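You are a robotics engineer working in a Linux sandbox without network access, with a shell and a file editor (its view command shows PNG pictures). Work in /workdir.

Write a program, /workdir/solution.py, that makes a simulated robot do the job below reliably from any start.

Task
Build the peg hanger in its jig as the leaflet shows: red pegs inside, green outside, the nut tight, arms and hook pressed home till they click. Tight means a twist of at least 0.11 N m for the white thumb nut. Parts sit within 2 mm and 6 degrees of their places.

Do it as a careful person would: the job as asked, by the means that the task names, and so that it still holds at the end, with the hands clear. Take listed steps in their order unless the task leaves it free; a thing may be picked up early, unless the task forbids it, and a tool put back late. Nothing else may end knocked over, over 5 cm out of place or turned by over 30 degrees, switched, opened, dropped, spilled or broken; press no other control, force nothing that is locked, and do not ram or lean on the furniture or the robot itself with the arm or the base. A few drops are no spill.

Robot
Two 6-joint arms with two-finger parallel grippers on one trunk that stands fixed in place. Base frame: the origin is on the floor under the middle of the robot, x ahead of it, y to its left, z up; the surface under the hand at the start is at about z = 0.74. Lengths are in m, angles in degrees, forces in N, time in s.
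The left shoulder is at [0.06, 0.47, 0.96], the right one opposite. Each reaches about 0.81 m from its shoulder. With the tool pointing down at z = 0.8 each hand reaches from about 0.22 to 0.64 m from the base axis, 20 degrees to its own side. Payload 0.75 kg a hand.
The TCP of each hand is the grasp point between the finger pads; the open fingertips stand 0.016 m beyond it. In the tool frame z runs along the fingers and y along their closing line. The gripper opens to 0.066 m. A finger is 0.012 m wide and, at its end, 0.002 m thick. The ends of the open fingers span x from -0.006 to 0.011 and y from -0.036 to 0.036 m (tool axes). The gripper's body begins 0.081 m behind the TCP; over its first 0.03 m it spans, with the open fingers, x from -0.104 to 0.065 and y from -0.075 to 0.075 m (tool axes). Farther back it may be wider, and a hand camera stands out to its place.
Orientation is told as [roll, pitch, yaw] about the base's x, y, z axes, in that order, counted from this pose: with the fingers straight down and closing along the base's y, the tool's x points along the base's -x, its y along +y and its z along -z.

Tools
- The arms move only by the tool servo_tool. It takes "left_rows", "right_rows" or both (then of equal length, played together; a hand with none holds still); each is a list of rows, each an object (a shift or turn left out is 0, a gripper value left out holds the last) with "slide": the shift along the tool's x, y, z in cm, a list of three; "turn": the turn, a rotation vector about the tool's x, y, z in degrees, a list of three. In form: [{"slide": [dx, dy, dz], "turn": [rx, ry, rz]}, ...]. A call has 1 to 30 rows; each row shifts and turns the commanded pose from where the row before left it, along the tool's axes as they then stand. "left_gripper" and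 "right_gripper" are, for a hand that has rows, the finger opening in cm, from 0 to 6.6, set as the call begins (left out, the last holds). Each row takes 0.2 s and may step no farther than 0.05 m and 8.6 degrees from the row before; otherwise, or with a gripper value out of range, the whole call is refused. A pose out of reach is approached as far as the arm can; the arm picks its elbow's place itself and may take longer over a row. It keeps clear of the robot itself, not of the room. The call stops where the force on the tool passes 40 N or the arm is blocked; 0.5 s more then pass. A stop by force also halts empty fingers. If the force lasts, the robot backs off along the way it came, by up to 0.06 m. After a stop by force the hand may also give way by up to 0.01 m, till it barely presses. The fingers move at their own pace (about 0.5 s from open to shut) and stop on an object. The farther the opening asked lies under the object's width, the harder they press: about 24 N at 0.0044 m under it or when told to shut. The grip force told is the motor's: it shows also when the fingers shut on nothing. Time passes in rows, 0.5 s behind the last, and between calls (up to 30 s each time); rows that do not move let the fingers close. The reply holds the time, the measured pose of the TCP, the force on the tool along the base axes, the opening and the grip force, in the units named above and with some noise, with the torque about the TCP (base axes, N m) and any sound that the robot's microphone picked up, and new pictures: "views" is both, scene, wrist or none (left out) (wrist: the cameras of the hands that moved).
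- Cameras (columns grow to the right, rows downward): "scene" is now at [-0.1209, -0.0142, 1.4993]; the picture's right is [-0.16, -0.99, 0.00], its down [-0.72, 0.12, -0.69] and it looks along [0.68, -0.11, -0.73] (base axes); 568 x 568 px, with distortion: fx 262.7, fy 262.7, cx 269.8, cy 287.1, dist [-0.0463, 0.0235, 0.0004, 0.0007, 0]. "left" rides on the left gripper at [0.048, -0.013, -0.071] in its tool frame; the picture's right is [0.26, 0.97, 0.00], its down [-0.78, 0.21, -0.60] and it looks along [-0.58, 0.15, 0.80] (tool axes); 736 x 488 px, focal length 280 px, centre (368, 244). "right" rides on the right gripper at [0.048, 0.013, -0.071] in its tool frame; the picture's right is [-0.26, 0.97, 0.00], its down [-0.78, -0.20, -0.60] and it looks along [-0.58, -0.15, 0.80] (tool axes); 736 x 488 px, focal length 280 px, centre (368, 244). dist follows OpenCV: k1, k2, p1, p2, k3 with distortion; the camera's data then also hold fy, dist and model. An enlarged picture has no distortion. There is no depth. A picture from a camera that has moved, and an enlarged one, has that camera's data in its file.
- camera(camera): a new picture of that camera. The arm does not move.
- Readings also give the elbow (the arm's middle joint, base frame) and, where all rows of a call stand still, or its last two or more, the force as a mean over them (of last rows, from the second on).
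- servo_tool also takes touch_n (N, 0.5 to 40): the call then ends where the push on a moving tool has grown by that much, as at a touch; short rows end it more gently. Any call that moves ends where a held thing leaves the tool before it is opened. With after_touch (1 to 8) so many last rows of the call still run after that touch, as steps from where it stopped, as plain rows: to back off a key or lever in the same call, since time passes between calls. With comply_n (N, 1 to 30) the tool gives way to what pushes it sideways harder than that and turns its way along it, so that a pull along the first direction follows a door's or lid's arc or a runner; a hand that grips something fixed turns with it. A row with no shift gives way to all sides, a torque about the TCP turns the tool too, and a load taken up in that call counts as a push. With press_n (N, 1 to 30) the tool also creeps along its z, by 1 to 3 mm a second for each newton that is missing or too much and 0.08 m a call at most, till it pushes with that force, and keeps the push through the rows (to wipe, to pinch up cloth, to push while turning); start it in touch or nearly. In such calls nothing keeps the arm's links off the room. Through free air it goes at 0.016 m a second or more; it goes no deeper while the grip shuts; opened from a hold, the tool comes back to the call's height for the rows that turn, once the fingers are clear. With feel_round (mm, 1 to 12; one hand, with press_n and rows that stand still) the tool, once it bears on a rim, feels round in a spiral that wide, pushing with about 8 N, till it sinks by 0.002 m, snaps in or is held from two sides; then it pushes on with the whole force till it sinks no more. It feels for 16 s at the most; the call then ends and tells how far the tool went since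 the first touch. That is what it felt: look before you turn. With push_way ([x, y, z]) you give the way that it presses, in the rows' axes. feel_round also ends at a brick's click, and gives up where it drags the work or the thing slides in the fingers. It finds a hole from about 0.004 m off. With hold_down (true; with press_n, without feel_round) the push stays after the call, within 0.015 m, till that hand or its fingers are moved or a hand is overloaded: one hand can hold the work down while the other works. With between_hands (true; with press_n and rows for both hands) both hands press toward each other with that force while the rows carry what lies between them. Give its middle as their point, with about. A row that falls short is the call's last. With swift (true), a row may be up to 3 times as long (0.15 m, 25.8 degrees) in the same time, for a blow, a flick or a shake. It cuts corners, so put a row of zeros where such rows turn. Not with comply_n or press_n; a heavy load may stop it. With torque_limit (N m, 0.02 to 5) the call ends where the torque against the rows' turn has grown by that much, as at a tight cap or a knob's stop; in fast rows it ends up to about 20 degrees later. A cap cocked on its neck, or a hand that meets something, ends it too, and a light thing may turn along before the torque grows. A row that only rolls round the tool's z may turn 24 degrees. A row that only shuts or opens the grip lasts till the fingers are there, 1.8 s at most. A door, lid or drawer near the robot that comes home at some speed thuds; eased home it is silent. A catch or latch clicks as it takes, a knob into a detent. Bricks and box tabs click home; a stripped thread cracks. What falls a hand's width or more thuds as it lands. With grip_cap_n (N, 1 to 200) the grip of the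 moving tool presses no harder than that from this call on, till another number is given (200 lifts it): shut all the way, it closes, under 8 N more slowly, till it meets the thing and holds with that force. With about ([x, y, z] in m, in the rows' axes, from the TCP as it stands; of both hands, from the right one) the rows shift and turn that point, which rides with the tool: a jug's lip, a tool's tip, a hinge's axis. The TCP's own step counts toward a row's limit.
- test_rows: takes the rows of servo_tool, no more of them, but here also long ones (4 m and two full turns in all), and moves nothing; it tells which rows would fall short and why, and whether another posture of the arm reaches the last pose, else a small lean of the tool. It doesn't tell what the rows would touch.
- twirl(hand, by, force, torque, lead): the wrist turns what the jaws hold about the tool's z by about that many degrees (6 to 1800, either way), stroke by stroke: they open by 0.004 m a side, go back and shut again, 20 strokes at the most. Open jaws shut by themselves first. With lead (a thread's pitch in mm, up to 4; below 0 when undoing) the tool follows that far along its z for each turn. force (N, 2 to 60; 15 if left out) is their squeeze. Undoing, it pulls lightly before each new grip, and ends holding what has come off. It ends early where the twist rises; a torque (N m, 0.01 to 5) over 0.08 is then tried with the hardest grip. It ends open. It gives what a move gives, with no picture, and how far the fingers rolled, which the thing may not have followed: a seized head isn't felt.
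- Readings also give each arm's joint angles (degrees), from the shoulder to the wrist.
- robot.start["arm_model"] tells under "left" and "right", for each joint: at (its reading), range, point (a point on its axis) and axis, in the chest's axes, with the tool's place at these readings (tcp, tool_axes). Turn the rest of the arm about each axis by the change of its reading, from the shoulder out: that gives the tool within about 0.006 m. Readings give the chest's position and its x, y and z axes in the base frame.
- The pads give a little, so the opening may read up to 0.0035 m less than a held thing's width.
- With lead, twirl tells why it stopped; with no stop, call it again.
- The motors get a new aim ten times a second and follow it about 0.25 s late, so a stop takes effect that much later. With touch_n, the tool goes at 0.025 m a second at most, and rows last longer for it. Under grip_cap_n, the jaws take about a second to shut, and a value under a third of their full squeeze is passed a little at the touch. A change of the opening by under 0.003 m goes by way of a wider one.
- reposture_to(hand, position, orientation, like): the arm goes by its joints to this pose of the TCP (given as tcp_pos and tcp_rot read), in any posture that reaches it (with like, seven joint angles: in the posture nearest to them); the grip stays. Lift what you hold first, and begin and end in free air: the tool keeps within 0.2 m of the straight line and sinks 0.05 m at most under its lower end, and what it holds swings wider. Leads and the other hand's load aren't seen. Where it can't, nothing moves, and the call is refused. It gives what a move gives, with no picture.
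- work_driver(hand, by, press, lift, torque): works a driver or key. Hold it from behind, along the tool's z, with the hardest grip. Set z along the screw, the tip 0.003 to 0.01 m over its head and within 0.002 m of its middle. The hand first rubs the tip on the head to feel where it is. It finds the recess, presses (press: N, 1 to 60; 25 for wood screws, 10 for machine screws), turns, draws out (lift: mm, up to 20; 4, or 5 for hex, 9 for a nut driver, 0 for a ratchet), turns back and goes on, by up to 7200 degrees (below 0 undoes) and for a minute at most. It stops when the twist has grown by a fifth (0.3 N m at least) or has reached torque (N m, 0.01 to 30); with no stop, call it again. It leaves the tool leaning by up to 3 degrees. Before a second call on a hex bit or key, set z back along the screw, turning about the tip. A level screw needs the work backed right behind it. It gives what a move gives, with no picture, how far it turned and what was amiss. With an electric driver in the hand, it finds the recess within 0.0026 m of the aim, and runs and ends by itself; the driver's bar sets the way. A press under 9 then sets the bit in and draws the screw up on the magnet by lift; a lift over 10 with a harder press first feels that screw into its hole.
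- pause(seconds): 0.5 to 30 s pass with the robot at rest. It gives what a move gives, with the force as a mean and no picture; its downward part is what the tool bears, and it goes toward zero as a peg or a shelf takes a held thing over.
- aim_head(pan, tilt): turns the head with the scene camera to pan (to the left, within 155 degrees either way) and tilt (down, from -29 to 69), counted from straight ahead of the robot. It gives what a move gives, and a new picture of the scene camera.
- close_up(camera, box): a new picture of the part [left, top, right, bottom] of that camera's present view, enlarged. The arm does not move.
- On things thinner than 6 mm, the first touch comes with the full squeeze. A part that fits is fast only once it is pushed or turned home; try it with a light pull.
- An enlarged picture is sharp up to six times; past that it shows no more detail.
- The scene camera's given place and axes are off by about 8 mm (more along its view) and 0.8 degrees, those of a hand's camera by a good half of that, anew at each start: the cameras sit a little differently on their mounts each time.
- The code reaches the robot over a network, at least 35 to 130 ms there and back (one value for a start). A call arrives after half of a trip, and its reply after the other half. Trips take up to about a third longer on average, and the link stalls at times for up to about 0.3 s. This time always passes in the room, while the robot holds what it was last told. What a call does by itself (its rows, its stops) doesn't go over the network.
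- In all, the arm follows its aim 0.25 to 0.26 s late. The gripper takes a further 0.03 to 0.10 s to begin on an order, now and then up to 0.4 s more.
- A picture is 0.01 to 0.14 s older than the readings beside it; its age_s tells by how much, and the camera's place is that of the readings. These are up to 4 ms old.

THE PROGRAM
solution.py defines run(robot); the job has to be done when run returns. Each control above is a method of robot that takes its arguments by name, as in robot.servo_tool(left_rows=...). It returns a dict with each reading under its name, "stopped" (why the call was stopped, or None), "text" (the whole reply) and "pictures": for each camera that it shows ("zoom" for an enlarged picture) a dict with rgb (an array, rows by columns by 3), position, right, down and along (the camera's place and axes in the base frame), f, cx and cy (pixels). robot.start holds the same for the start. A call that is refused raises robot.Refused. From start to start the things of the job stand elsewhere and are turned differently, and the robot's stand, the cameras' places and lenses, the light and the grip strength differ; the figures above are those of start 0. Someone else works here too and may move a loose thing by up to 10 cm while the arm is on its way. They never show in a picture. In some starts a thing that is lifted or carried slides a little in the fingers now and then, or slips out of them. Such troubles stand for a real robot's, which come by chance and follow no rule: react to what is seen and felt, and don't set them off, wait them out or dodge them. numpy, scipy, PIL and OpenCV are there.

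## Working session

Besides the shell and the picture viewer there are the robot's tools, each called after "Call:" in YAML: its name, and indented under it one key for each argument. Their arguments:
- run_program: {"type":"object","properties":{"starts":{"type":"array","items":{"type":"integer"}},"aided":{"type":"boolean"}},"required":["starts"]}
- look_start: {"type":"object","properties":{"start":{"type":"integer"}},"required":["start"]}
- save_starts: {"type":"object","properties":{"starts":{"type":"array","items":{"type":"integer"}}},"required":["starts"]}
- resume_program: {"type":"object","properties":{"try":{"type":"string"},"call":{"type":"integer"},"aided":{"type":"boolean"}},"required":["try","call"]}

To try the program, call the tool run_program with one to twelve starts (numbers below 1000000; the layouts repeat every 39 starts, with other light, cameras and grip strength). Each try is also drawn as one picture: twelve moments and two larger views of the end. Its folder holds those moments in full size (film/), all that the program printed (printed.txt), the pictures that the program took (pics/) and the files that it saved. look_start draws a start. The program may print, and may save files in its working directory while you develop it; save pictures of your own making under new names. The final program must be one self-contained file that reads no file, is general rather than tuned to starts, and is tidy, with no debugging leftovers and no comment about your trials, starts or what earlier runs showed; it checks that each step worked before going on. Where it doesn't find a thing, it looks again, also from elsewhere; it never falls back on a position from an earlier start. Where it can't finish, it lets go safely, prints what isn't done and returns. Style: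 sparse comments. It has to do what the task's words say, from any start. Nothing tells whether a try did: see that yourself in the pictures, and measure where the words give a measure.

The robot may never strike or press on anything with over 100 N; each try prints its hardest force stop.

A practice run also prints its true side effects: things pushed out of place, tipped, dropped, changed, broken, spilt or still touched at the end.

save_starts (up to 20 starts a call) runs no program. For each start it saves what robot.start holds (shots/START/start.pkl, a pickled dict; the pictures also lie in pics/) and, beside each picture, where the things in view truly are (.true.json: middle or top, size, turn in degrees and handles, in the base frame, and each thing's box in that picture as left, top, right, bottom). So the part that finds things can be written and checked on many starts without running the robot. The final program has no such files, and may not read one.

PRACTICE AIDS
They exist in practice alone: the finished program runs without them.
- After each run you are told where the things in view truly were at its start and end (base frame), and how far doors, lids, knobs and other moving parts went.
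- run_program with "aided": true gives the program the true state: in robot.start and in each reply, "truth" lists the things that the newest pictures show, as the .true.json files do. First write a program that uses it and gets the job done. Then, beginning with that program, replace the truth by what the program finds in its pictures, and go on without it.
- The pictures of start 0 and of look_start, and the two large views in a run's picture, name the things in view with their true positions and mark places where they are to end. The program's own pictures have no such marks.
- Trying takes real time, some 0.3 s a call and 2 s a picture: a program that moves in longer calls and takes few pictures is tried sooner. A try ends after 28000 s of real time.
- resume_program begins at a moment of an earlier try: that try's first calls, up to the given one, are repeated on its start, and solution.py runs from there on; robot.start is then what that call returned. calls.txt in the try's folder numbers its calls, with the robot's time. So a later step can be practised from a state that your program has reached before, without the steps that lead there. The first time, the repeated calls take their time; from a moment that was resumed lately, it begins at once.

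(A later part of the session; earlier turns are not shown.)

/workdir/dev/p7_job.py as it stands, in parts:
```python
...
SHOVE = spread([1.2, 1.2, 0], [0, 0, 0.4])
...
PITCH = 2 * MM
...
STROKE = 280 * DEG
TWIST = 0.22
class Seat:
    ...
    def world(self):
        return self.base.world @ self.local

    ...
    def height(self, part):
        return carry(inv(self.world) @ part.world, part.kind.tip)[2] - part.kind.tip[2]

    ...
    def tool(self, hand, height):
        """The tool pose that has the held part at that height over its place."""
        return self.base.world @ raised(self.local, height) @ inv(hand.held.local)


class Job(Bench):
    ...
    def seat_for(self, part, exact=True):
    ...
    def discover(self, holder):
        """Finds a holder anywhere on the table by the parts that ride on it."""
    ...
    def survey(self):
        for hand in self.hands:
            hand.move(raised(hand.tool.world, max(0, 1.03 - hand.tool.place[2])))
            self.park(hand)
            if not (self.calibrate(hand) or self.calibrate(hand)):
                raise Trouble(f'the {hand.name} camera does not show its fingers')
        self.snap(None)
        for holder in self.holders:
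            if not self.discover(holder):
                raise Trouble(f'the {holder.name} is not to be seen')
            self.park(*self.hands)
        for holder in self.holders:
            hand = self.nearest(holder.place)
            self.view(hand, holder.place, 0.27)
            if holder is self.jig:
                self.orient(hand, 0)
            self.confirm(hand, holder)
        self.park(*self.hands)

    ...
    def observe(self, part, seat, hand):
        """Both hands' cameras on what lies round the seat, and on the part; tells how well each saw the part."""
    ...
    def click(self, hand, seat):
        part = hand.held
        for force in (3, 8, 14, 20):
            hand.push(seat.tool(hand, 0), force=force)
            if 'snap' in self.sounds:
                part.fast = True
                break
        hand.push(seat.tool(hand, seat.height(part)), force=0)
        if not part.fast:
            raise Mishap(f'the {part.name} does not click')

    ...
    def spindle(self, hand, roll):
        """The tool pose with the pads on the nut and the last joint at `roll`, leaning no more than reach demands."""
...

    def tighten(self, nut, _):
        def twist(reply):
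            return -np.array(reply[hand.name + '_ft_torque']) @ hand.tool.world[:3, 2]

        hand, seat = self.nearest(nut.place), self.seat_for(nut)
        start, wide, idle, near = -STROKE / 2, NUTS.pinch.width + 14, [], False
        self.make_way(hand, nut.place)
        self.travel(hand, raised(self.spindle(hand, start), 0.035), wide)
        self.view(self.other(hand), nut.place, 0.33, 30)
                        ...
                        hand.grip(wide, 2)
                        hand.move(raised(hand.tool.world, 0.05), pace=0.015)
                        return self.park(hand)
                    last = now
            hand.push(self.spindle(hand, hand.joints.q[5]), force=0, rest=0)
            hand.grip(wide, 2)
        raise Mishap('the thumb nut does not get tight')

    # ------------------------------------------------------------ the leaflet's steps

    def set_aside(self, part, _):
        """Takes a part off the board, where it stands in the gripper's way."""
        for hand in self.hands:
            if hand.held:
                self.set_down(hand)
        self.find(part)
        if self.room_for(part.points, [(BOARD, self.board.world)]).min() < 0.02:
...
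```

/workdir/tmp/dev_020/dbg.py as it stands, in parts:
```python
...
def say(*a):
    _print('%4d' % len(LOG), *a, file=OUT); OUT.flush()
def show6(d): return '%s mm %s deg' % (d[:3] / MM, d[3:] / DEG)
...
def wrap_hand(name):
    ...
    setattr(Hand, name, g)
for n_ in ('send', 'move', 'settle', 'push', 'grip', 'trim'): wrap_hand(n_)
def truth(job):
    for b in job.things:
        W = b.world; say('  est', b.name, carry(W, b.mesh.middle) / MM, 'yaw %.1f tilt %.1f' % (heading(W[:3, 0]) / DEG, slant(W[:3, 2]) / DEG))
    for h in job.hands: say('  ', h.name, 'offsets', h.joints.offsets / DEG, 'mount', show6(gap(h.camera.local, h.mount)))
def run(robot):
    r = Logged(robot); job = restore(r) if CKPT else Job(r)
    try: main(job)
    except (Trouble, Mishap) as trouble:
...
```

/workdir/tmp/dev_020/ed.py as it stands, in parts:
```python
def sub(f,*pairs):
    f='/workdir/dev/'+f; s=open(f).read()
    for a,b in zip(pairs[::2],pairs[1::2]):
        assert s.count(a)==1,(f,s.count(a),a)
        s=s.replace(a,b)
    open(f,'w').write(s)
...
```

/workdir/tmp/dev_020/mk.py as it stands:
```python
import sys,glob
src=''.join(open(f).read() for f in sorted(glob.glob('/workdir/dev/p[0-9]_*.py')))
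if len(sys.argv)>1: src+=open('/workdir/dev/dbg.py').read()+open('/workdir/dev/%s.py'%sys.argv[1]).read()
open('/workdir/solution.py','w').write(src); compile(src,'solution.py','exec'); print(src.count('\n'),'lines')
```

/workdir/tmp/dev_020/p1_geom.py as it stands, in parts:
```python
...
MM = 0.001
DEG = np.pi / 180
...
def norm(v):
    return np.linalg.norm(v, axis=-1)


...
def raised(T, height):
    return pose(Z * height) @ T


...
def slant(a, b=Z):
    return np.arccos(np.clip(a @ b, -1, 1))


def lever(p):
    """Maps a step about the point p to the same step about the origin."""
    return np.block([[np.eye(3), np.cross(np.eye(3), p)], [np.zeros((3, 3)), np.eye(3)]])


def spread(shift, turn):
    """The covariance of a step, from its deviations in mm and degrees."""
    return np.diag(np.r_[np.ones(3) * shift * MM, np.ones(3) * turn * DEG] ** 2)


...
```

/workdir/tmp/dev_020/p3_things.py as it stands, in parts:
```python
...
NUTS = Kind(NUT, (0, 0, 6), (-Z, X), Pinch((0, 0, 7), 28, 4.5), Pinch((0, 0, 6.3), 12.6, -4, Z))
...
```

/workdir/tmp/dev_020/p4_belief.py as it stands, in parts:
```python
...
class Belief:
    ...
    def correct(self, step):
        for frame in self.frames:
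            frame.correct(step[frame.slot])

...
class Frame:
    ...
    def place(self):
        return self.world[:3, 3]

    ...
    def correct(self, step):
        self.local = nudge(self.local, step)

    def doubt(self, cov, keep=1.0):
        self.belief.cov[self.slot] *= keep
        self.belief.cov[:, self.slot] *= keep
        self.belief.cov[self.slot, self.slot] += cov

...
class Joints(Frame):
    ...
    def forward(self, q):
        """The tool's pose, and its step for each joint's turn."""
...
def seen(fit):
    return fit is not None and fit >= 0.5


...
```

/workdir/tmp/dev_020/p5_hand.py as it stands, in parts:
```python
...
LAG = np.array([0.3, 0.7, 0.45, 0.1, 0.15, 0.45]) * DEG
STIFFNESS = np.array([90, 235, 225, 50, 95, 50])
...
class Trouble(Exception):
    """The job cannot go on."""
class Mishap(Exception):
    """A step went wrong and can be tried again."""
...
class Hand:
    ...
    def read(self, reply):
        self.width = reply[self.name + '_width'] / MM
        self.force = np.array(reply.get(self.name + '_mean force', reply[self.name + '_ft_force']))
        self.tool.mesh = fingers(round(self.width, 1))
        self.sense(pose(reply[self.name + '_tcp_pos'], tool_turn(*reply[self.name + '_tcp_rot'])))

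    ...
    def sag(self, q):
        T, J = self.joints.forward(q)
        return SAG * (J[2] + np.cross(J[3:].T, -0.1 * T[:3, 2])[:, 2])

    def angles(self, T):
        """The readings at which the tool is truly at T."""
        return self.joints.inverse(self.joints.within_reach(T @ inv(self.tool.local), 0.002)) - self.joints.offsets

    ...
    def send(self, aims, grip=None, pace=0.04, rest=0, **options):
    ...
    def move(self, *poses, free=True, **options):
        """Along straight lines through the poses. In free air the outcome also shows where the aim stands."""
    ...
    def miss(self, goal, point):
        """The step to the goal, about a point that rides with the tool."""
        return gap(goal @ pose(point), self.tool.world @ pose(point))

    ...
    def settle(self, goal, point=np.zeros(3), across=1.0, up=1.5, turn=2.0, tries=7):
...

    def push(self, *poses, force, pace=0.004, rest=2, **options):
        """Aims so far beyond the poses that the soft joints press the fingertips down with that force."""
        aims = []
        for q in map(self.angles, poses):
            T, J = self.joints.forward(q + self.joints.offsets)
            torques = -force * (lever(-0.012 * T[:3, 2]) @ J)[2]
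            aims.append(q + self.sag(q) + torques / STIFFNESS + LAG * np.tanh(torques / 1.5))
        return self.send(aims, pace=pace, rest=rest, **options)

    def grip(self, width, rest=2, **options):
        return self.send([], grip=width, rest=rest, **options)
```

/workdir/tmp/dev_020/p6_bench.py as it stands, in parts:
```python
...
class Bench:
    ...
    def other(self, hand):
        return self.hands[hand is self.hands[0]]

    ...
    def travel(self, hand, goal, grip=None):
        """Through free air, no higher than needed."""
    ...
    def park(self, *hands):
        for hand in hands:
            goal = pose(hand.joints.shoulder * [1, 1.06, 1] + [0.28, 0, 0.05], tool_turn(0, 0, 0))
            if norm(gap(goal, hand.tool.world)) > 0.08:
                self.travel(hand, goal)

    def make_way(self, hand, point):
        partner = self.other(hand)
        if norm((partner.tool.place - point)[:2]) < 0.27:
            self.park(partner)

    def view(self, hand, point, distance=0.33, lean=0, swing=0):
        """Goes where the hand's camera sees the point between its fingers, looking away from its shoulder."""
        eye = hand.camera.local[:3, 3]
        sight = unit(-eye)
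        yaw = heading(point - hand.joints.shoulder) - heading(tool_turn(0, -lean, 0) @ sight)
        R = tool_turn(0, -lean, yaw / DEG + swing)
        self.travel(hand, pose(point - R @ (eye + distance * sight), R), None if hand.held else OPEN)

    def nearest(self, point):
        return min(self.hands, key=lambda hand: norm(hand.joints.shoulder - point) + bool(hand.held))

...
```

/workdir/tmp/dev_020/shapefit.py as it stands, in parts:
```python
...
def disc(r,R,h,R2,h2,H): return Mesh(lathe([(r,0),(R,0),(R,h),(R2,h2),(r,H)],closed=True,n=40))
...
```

```bash
cd /workdir; awk '$1>=684 && $1<=716' runs/020_start19/trace.txt | grep -v "see .* \(arm\|hub\|red\|rack\|jig\|cover\|thumb\)" | cut -c1-170 | head -70
```

```text
 684    see right green peg 0.93 [-0.1  0.2  0.1] mm [ 0.3  0.6 -0.3] deg 
 685    see left green peg 0.99 [-1.   0.8 -0.3] mm [-0.2  0.6 -0.3] deg 
 686 right move  at [ 670.1 -152.6  918.1] err [-1.  -2.4 -1.8] mm [-0.1  0.2 -0. ] deg w 20.4 F [3.  1.4 1.3] Tz -0.09 
 687    see right green peg 0.92 [-0.1 -0.   0.2] mm [ 0.1  0.3 -0. ] deg 
 688    see left green peg 0.99 [-0.7  0.2  0.1] mm [-0.   0.4 -0.1] deg 
 689 right trim  at [ 670.4 -150.5  918.7]  w 20.4 F [-2.2 -0.5  0.9] Tz -0.08 asked [1.7 2.8 0.7]
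 689 right settle True at [ 670.4 -150.5  918.7] err [-1.  -0.2 -0.2] mm [0.3 0.3 0.1] deg w 20.4 F [-2.2 -0.5  0.9] Tz -0.08 
 690 right move  at [ 672.4 -150.7  918.1] err [ 1.4 -0.8  8.3] mm [ 0.3 -0.4  0.1] deg w 20.4 F [-1.7 -0.9  2. ] Tz 0.04 
 690 REL green peg tip [ 1.9 -0.5 61.3] turn [ 0.3 -0.4  0.1]
 691 right trim  at [ 671.5 -151.3  914.7]  w 20.4 F [-2.  -1.2  0.8] Tz -0.01 asked [-2.9  0.5 -1. ]
 691 REL green peg tip [ 0.8 -1.2 57.9] turn [ 0.2 -0.3  0.1]
 692 right trim  at [ 670.4 -150.2  914.7]  w 20.4 F [ 0.3 -0.5  1.9] Tz 0.05 asked [-1.3  1.7 -1. ]
 692 REL green peg tip [-0.7  0.5 57.8] turn [0.5 0.  0.3]
 693 right trim  at [ 669.8 -150.1  912.2]  w 20.4 F [2.6 0.2 1.4] Tz 0.06 asked [ 1.  -0.8 -1. ]
 693 REL green peg tip [-1.4  0.5 55.4] turn [0.5 0.1 0.4]
 694    see right green peg 0.95 [ 0.  -0.1  0.2] mm [ 0. -0. -0.] deg 
 695    see left green peg 0.97 [-0.8  0.2  0.1] mm [-0.   0.2 -0.1] deg 
 695 REL green peg tip [-1.9 -0.3 55.6] turn [ 0.2 -0.   0.6]
 695 >> LOWER right  
 696 right move  at [ 674.3 -149.9  912.2] err [ 3.1  0.  11. ] mm [ 0.6 -1.   0.1] deg w 20.4 F [ 0.6 -0.4  2.1] Tz -0.06 
 696 REL green peg tip [ 4.4  0.6 55.6] turn [ 0.6 -1.   0.1]
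 696 PRINT Trying again: the green peg sticks.
 696 CKPT c0696
 696 >> WITHDRAW
 697 left move  at [ 522.4   12.4 1022.3] err [ 1.5  1.4 -1.7] mm [-0.5  0.   0.6] deg w 65.7 F [-8.5  7.8 -3.3] Tz 0.07 
 698 right move  at [ 674.7 -149.9  989.7] err [0.7 0.1 3.3] mm [ 0.3 -0.2 -0. ] deg w 20.4 F [-3.7 -1.  -2.4] Tz -0.06 
 698 >> REVIEW
 699 left move  at [ 337.1  498.3 1005.9] err [-2.9  0.1 -4.2] mm [-0.6 -0.5  0.5] deg w 65.7 F [3.8 0.1 1.1] Tz 0.07 
 700 right move  at [ 339.1 -496.6 1009.2] err [-0.9  1.6 -0.9] mm [ 0.3 -0.9 -0.3] deg w 20.4 F [ 3.7 -0.   0.8] Tz -0.05 
 701    see scene green peg 0.98 [-0. -0.  0.] mm [0.  0.4 0.3] deg 
 701    see scene green peg 0.94 [-0.1 -0.1  0.1] mm [0.  0.4 0.4] deg 
 701    see scene green peg 0.97 [-0.  -0.1  0.1] mm [-0.   0.1  0.2] deg 
 703    see right green peg 0.96 [ 0.  -0.1  0.1] mm [-0.   0.5 -0.1] deg 
 703 CKPT c0703
 703 >> FIT green peg 
 703 >> ENTER right 
 704 right move  at [ 667.5 -149.6  939.5] err [-3.8  0.4  6.3] mm [ 0.2 -0.2  0.5] deg w 20.4 F [-9.1 -3.5 -0.4] Tz 0.06 
 705 left move  at [517.6   9.7 944.5] err [-0.3 -3.8  0.4] mm [-0.2  0.  -0.1] deg w 65.7 F [-7.   6.5 -0.9] Tz -0.01 
 706    see right green peg 0.94 [ 0.  -0.   0.3] mm [ 0.2  0.3 -0.1] deg 
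 707    see left green peg 0.99 [-0.8  0.7 -0.1] mm [-0.1 -0.1  0.1] deg 
 708 right move  at [ 670.8 -149.8  916. ] err [-0.3  0.3 -4.1] mm [-0.2  0.6 -0.1] deg w 20.4 F [-9.5 -4.   0. ] Tz -0.01 
 709    see right green peg 0.93 [-0.  -0.1  0.2] mm [ 0.2  0.4 -0. ] deg 
 710    see left green peg 1.0 [-0.6  0.1 -0. ] mm [ 0.1 -0.1  0.2] deg 
 711 right trim  at [ 671.8 -148.5  917.6]  w 20.4 F [-4.8 -1.5  1.6] Tz 0.08 asked [1.6 0.6 3.1]
 712 right trim  at [ 672.2 -150.1  917.2]  w 20.4 F [-7.2 -3.2 -0.6] Tz -0.05 asked [ 0.2 -2.1  1.3]
 712 right settle True at [ 672.2 -150.1  917.2] err [ 0.4 -0.2 -1.8] mm [-0.1  0.3  0.2] deg w 20.4 F [-7.2 -3.2 -0.6] Tz -0.05 
 713 right move  at [ 674.6 -149.7  915.7] err [3.3 0.3 5.8] mm [ 0.3 -0.4 -0.3] deg w 20.4 F [7.5 2.8 0. ] Tz 0.07 
 713 REL green peg tip [ 3.8  0.6 58.9] turn [ 0.3 -0.4 -0.3]
 714 right trim  at [ 670.6 -150.3  910.3]  w 20.4 F [ 8.3  3.4 -0.6] Tz 0.01 asked [-5.7 -1.1 -1. ]
 714 REL green peg tip [-1.6 -0.2 53.3] turn [0.1 0.7 0.1]
 715    see right green peg 0.9 [-0.  -0.   0.2] mm [ 0.2  0.2 -0.1] deg 
 716    see left green peg 0.98 [-0.5  0.   0.1] mm [ 0.  -0.1  0.2] deg 
 716 REL green peg tip [-2.  -0.6 53.4] turn [-0.   0.6  0.1]
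 716 >> LOWER right  
```

```bash
cd /workdir; awk '$1>=712 && $1<=745' runs/020_start41/trace.txt | grep -v "see .* \(hub\|red\|rack\|jig\|cover\|thumb\)" | cut -c1-170 | head -70
```

```text
 712    see left arm 0.91 [ 0.1 -0.1 -0.1] mm [-0.1 -0.   0.2] deg 
 712    see left green peg 0.95 [ 0. -0.  0.] mm [-0.3  1.5 -1.4] deg 
 713 right trim  at [550.2 -24.1 919.2]  w 20.5 F [0.9 1.3 2.4] Tz -0.08 asked [-1.6  2.2 -3.1]
 714 right trim  at [549.4 -23.3 918.8]  w 20.5 F [ 0.6 -0.4  1.7] Tz 0.01 asked [-1.1  1.3  0.8]
 714 right settle True at [549.4 -23.3 918.8] err [ 0.1 -0.3 -1.2] mm [1.1 1.  0.1] deg w 20.5 F [ 0.6 -0.4  1.7] Tz 0.01 
 715 right move  at [550.5 -23.7 912.7] err [ 2.4 -2.1  1.7] mm [ 0.4 -0.3 -0.3] deg w 20.5 F [1.  1.7 1.9] Tz -0.03 
 715 REL green peg tip [ 2.8 -1.7 54.7] turn [ 0.3 -0.3 -0.3]
 716    see right arm 0.99 [0.1 0.2 0.7] mm [-0.1  0.  -0. ] deg 
 716    see right green peg 0.9 [-0. -0.  0.] mm [-0.2  0.3 -0.2] deg 
 717    see left arm 0.89 [ 0.2 -0.3 -0.1] mm [-0.  -0.   0.1] deg 
 717    see left green peg 0.94 [ 0.  -0.   0.1] mm [-0.3  1.9 -1.2] deg 
 717 REL green peg tip [ 2.  -2.4 54.6] turn [ 0.2 -0.3  2.3]
 717 >> LOWER right  
 718 right move  at [549.6 -22.6 901.9] err [ 1.3 -1.2 -0.4] mm [ 0.1 -0.  -0.1] deg w 20.5 F [-0.6 -1.7  0.5] Tz -0.01 
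 718 REL green peg tip [ 1.3 -1.1 44. ] turn [ 0.1 -0.  -0.1]
 719 right move  at [549.3 -22.5 891.5] err [ 0.8 -1.  -0.2] mm [ 0.1 -0.2  0. ] deg w 20.5 F [1.4 1.4 1.4] Tz 0.00 
 719 REL green peg tip [ 1.1 -0.9 33.6] turn [ 0.1 -0.2  0. ]
 720 right move  at [550.2 -21.5 881.5] err [ 1.5 -0.1  0.4] mm [ 0.1 -0.2 -0. ] deg w 20.5 F [-0.1 -0.3  1.5] Tz -0.01 
 720 REL green peg tip [ 1.7 -0.  23.6] turn [ 0.1 -0.2 -0. ]
 721 right move  at [550.  -22.2 870.4] err [ 1.  -0.8 -0.1] mm [ 0.1 -0.2  0. ] deg w 20.5 F [1.1 0.  2.3] Tz -0.00 
 721 REL green peg tip [ 1.3 -0.7 12.5] turn [ 0.1 -0.2  0. ]
 722 right move  at [550.4 -21.7 861.5] err [ 1.2 -0.2  1.5] mm [ 0.2 -0.4 -0. ] deg w 20.5 F [0.4 1.1 1.2] Tz 0.01 
 722 REL green peg tip [1.8 0.  3.5] turn [ 0.2 -0.4 -0. ]
 723 right grip  at [549.9 -23.2 857.4]  w 31.5 F [-2.  -2.4  0.9] Tz -0.02 
 724 right move  at [550.2 -23.7 901.8] err [ 0.3 -0.5 -5.6] mm [-0.5  0.2  0.1] deg w 31.5 F [-0.5  0.  -2.6] Tz -0.01 
 725    see right arm 0.91 [ 0.1 -0.2  0.7] mm [-0.  -0.4  0.2] deg 
 725    see right green peg 0.85 [-0.3  0.2 -0.4] mm [ 2.1  5.4 -1.9] deg 
 726    see left arm 0.94 [-0.8 -0.  -0.3] mm [-0.  -0.2  0.1] deg 
 726    see left green peg 0.97 [-0.3  0.1 -0.3] mm [ 0.   2.6 -1.2] deg 
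 726 PRINT Trying again: the green peg is not seated.
 726 CKPT c0726
 726 >> WITHDRAW
 727 right move  at [548.7 -24.8 975.4] err [-0.7 -0.5 -1.8] mm [-0.  -0.1  0.3] deg w 31.5 F [ 0.1 -0.1 -2.9] Tz 0.04 
 727 >> REVIEW
 728 left move  at [ 338.7  497.7 1009.3] err [-1.3 -0.6 -0.6] mm [-0.1 -0.1 -0. ] deg w 65.9 F [4.3 0.2 1.3] Tz 0.03 
 729 right move  at [ 337.3 -498.7 1008. ] err [-2.7 -0.6 -1.9] mm [-0.2 -0.6 -0.1] deg w 31.5 F [3.9 0.3 0.9] Tz 0.06 
 730    see scene green peg 0.95 [-0.1  0.1 -0. ] mm [-0.  -0.1 -0.2] deg 
 730    see scene green peg 0.97 [-0.1 -0.   0.1] mm [-0.1 -0.1 -0.1] deg 
 731    see scene arm 0.73 [-0.   0.1  0.1] mm [-0.1  0.  -0. ] deg TRIED [0.73, 0.71, 0.75]
 731    see scene arm 0.96 [-0.1 -0.1 -0.1] mm [0.1 0.  0.1] deg 
 731    see scene arm 0.96 [-0.  -0.   0.2] mm [ 0.1 -0.  -0.1] deg 
 731    see scene arm 0.93 [-0.  -0.2  0.2] mm [-0.1  0.   0. ] deg 
 731    see scene green peg 0.95 [0.1 0.  0. ] mm [-0.   0.1  0. ] deg 
 731    see scene green peg 0.91 [ 0.  -0.3 -0. ] mm [0.1 0.1 0.3] deg 
 731 CKPT c0731
 731 >> FIT green peg 
 731 >> FIND hook
 732    see scene hook 1.0 [-0.  0.  0.] mm [-0. -0. -0.] deg 
 732 >> FIND green peg
 733    see scene green peg 0.92 [0.1 0.  0. ] mm [0.1 0.  0.1] deg 
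 733 PLAN green peg Carry 3.8 right at [555.2 -18.5 839.7] w 21.8 pick lean 32 yaw 40 goal [555.4 -17.9 839.2] yaw 1 lean 33
 733 >> PICK green peg 
 734 right move  at [554.4 -18.5 911.6] err [2.9 2.9 2.6] mm [ 0.3 -0.1 -0.1] deg w 65.4 F [-6.7 -6.5 -0.4] Tz -0.01 
 734 >> SEIZE green peg right   
 735    see right green peg 0.86 [ 0.6  0.4 -0. ] mm [-0.1  0.  -0.1] deg 
 736 right move  at [551.9 -22.1 882.2] err [ 0.5 -0.7  3.1] mm [ 0.2 -0.3  0. ] deg w 35.5 F [0.9 0.2 1.5] Tz -0.03 
 737    see right green peg 0.83 [-0.  -0.3  0.1] mm [-0.   0.1 -0.1] deg 
 738 right move  at [550.8 -21.9 858.8] err [-0.7 -0.4 -0.3] mm [ 0.2  0.1 -0.1] deg w 35.5 F [ 0.2 -0.1  1.6] Tz 0.01 
 738 right settle True at [550.8 -21.9 858.8] err [-0.7 -0.4 -0.3] mm [ 0.2  0.1 -0.1] deg w 35.5 F [ 0.2 -0.1  1.6] Tz 0.01 
 739 right grip  at [550.8 -22.  858.4]  w 20.3 F [-2.  -1.3  1.4] Tz 0.01 
 740 right move  at [549.4 -21.7 922.8] err [-1.4  0.3 -3.6] mm [-0.6  0.4  0.4] deg w 20.3 F [-0.7  0.2 -4.2] Tz 0.02 
 741    see right green peg 0.91 [ 0. -0.  1.] mm [-0.1  0.9 -0.3] deg 
 741 >> ENTER right 
 742 right move  at [550.3 -24.1 931.1] err [ 2.9 -3.1 -3. ] mm [ 0.1  0.  -0.3] deg w 20.3 F [5.6 5.2 0.5] Tz 0.00 
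 743 left move  at [399.8 134.5 947.1] err [-0.7 -0.1 -3.5] mm [-0.   0.3 -0. ] deg w 65.9 F [-4.   2.9 -0.6] Tz -0.04 
 744    see right arm 0.99 [0.3 0.1 0.4] mm [-0.   0.6 -0.4] deg 
 744    see right green peg 0.82 [-0.  -0.1  0.3] mm [ 0.1  0.3 -0.2] deg 
 745    see left arm 0.9 [-0.6  0.1  0.3] mm [-0.1  0.2  0.1] deg 
 745    see left green peg 0.98 [-0.2  0.1  0.4] mm [-0.1  0.5 -0.2] deg 
```

```bash
cd /workdir/dev; cat ed.py
python3 - <<'E'
exec(open('ed.py').read())
sub('p5_hand.py','''    def push(self, *poses, force, pace=0.004, rest=2, **options):
        """Aims so far beyond the poses that the soft joints press the fingertips down with that force."""
        aims = []
        for q in map(self.angles, poses):
            T, J = self.joints.forward(q + self.joints.offsets)
            torques = -force * (lever(-0.012 * T[:3, 2]) @ J)[2]
            aims.append(q + self.sag(q) + torques / STIFFNESS + LAG * np.tanh(torques / 1.5))
        return self.send(aims, pace=pace, rest=rest, **options)
''','''    def torques(self, force):
        """What the joints bear when the fingertips press down with that force."""
        return -force * (lever(-0.012 * self.tool.world[:3, 2]) @ self.joints.jacobian)[2]

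    def push(self, goal, force):
        """Aims so far beyond the goal that the soft joints press down with that force."""
        q, torques = self.angles(goal), self.torques(force)
        return self.send([q + self.sag(q) + torques / STIFFNESS + LAG * np.tanh(torques / 1.5)], pace=0.004, rest=2)
''')
sub('p7_job.py','''        hand.push(seat.tool(hand, seat.height(part)), force=0)''','''        hand.push(seat.tool(hand, seat.height(part)), force=0.5)''')
s=open('p7_job.py').read()
a=s.index('    def tighten(self'); b=s.index('    # ------------------------------------------------------------ the leaflet')
s=s[:a]+'''    def take_nut(self, hand, squeeze):
        """Grips the nut. Gives a function that rolls it on from there, pressing a little so as never to lift the hub."""
        def roll(*turns, **options):
            path = [raised(self.spindle(hand, start + turn), -PITCH * turn / (2 * np.pi)) for turn in turns]
            reply = hand.send([hand.angles(T) + lead for T in path], pace=0.01, **options)
            return -np.array(reply[hand.name + '_ft_torque']) @ hand.tool.world[:3, 2], bool(reply['stopped'])

        start = -STROKE / 2
        hand.settle(self.spindle(hand, start), Z * 0.014, across=1.5, up=1.5)
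        hand.grip(0, 3, grip_cap_n=squeeze)
        lead = hand.aim - hand.angles(self.spindle(hand, start)) + hand.torques(2) / STIFFNESS
        return roll

    def clamp(self, hand, idle):
        """Turns the nut on in small steps; tells whether the twist, less the wrist's own friction, is reached."""
        roll, turn, last = self.take_nut(hand, 200), 0, 0
        while turn < STROKE and norm(hand.miss(self.spindle(hand, turn - STROKE / 2), Z * 0.014)[:2]) < 0.0045:
            turn += (8 if last < 0.06 else 4) * DEG
            twist = roll(turn)[0] - idle
            if twist > TWIST and last > 0.7 * TWIST:
                return True
            last = twist
        return False

    def tighten(self, nut, _):
        hand, seat = self.nearest(nut.place), self.seat_for(nut)
        start, wide, idle, near = -STROKE / 2, NUTS.pinch.width + 14, [], False
        self.make_way(hand, nut.place)
        self.travel(hand, raised(self.spindle(hand, start), 0.035), wide)
        self.view(self.other(hand), nut.place, 0.33, 30)
        self.observe(nut, seat, hand)
        for _ in range(20):
            rolls = np.linspace(hand.joints.q[5], start, 5)[1:]
            hand.move(*[self.spindle(hand, roll) for roll in rolls], pace=0.01, rest=2)
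            self.jig.doubt(SHOVE * 0.3)
            nut.doubt(spread([0.1, 0.1, 0.8], 0))
            if not seen(self.observe(nut, seat, hand).max()):
                raise Mishap('the thumb nut is out of sight')
            turn = min((seat.height(nut) - 0.0005) / PITCH * 2 * np.pi, STROKE)
            if turn > 40 * DEG and not (near and seat.height(nut) < 0.003):
                twist, near = self.take_nut(hand, 12)(*np.linspace(0, turn, 5), torque_limit=0.1)
                idle += [] if near else [twist]
                nut.correct(np.r_[-Z * PITCH * (hand.joints.q[5] - start) / (2 * np.pi), 0, 0, 0])
            else:
                nut.fast = self.disc.fast = self.clamp(hand, np.median(idle or 0.1))
                near = False
            hand.grip(wide, 2)
            if nut.fast:
                hand.move(raised(hand.tool.world, 0.05), pace=0.015)
                return self.park(hand)
        raise Mishap('the thumb nut does not get tight')

'''+s[b:]
open('p7_job.py','w').write(s)
E
grep -n "jacobian" p4_belief.py p5_hand.py; grep -n "def lever" -A6 p1_geom.py; grep -n "fast" p*.py
```

```text
def sub(f,*pairs):
    f='/workdir/dev/'+f; s=open(f).read()
    for a,b in zip(pairs[::2],pairs[1::2]):
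        assert s.count(a)==1,(f,s.count(a),a)
        s=s.replace(a,b)
    open(f,'w').write(s)
def swap(f,start,end,new):
    f='/workdir/dev/'+f; s=open(f).read(); assert s.count(start)==1,(s.count(start),start); a=s.index(start); b=s.index(end,a+1) if end else len(s)
    open(f,'w').write(s[:a]+new+s[b:])
p4_belief.py:150:        return lever(self.place) @ self.jacobian
p4_belief.py:154:        self.local, self.jacobian = self.forward(self.q + self.offsets)
p5_hand.py:151:        return -force * (lever(-0.012 * self.tool.world[:3, 2]) @ self.joints.jacobian)[2]
89:def lever(p):
90-    """Maps a step about the point p to the same step about the origin."""
91-    return np.block([[np.eye(3), np.cross(np.eye(3), p)], [np.zeros((3, 3)), np.eye(3)]])
92-
93-
94-def spread(shift, turn):
95-    """The covariance of a step, from its deviations in mm and degrees."""
p4_belief.py:74:        self.name, self.mesh, self.colour, self.fast = name, mesh, colour, False
p6_bench.py:119:        return [(body.base, spread([4, 4, 0], [0, 0, 3])), (body.parent if body.fast else body, spread(2, 4))]
p7_job.py:410:                part.fast = True
p7_job.py:413:        if not part.fast:
p7_job.py:425:        hand = None if part.fast else self.fetch(part, seat)
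p7_job.py:498:                nut.fast = self.disc.fast = self.clamp(hand, np.median(idle or 0.1))
p7_job.py:501:            if nut.fast:
p7_job.py:552:                if part is self.nut and not part.fast:
```

```bash
cd /workdir/dev; python3 - <<'E'
exec(open('ed.py').read())
sub('p7_job.py','''                twist, near = self.take_nut(hand, 12)(*np.linspace(0, turn, 5), torque_limit=0.1)
''','''                roll = self.take_nut(hand, 12)
                twist, near = roll(*np.linspace(0, turn, 5), torque_limit=0.1)
''','''            rolls = np.linspace(hand.joints.q[5], start, 5)[1:]
            hand.move(*[self.spindle(hand, roll) for roll in rolls], pace=0.01, rest=2)
''','''            back = np.linspace(hand.joints.q[5], start, 5)[1:]
            hand.move(*[self.spindle(hand, angle) for angle in back], pace=0.01, rest=2)
''','''                self.discover(holder)
        self.park(*self.hands)

    def approach''','''                self.discover(holder)
        self.park(*self.hands)
        if slant(self.hub.local[:3, 2]) > 12 * DEG:
            raise Trouble('the hub is not upright in its jig')

    def approach''')
sub('dbg.py',"for n_ in ('send', 'move', 'settle', 'push', 'grip', 'trim'): wrap_hand(n_)","""for n_ in ('send', 'move', 'settle', 'push', 'grip', 'trim'): wrap_hand(n_)
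_take = Job.take_nut
def take_nut(s, hand, squeeze):
    roll = _take(s, hand, squeeze); z = hand.tool.place[2]
    def g(*turns, **k):
        r = roll(*turns, **k); say('ROLL', squeeze, 'turn %.0f' % ((hand.joints.q[5] + STROKE / 2) / DEG), 'rise %.1f' % ((hand.tool.place[2] - z) / MM), 'err', show6(-hand.miss(s.spindle(hand, hand.joints.q[5]), Z * 0.014)), 'w %.1f' % hand.width, 'twist %.2f' % r[0], r[1]); return r
    return g
Job.take_nut = take_nut""")
E
python3 mk.py e0
```

```text
1998 lines
```

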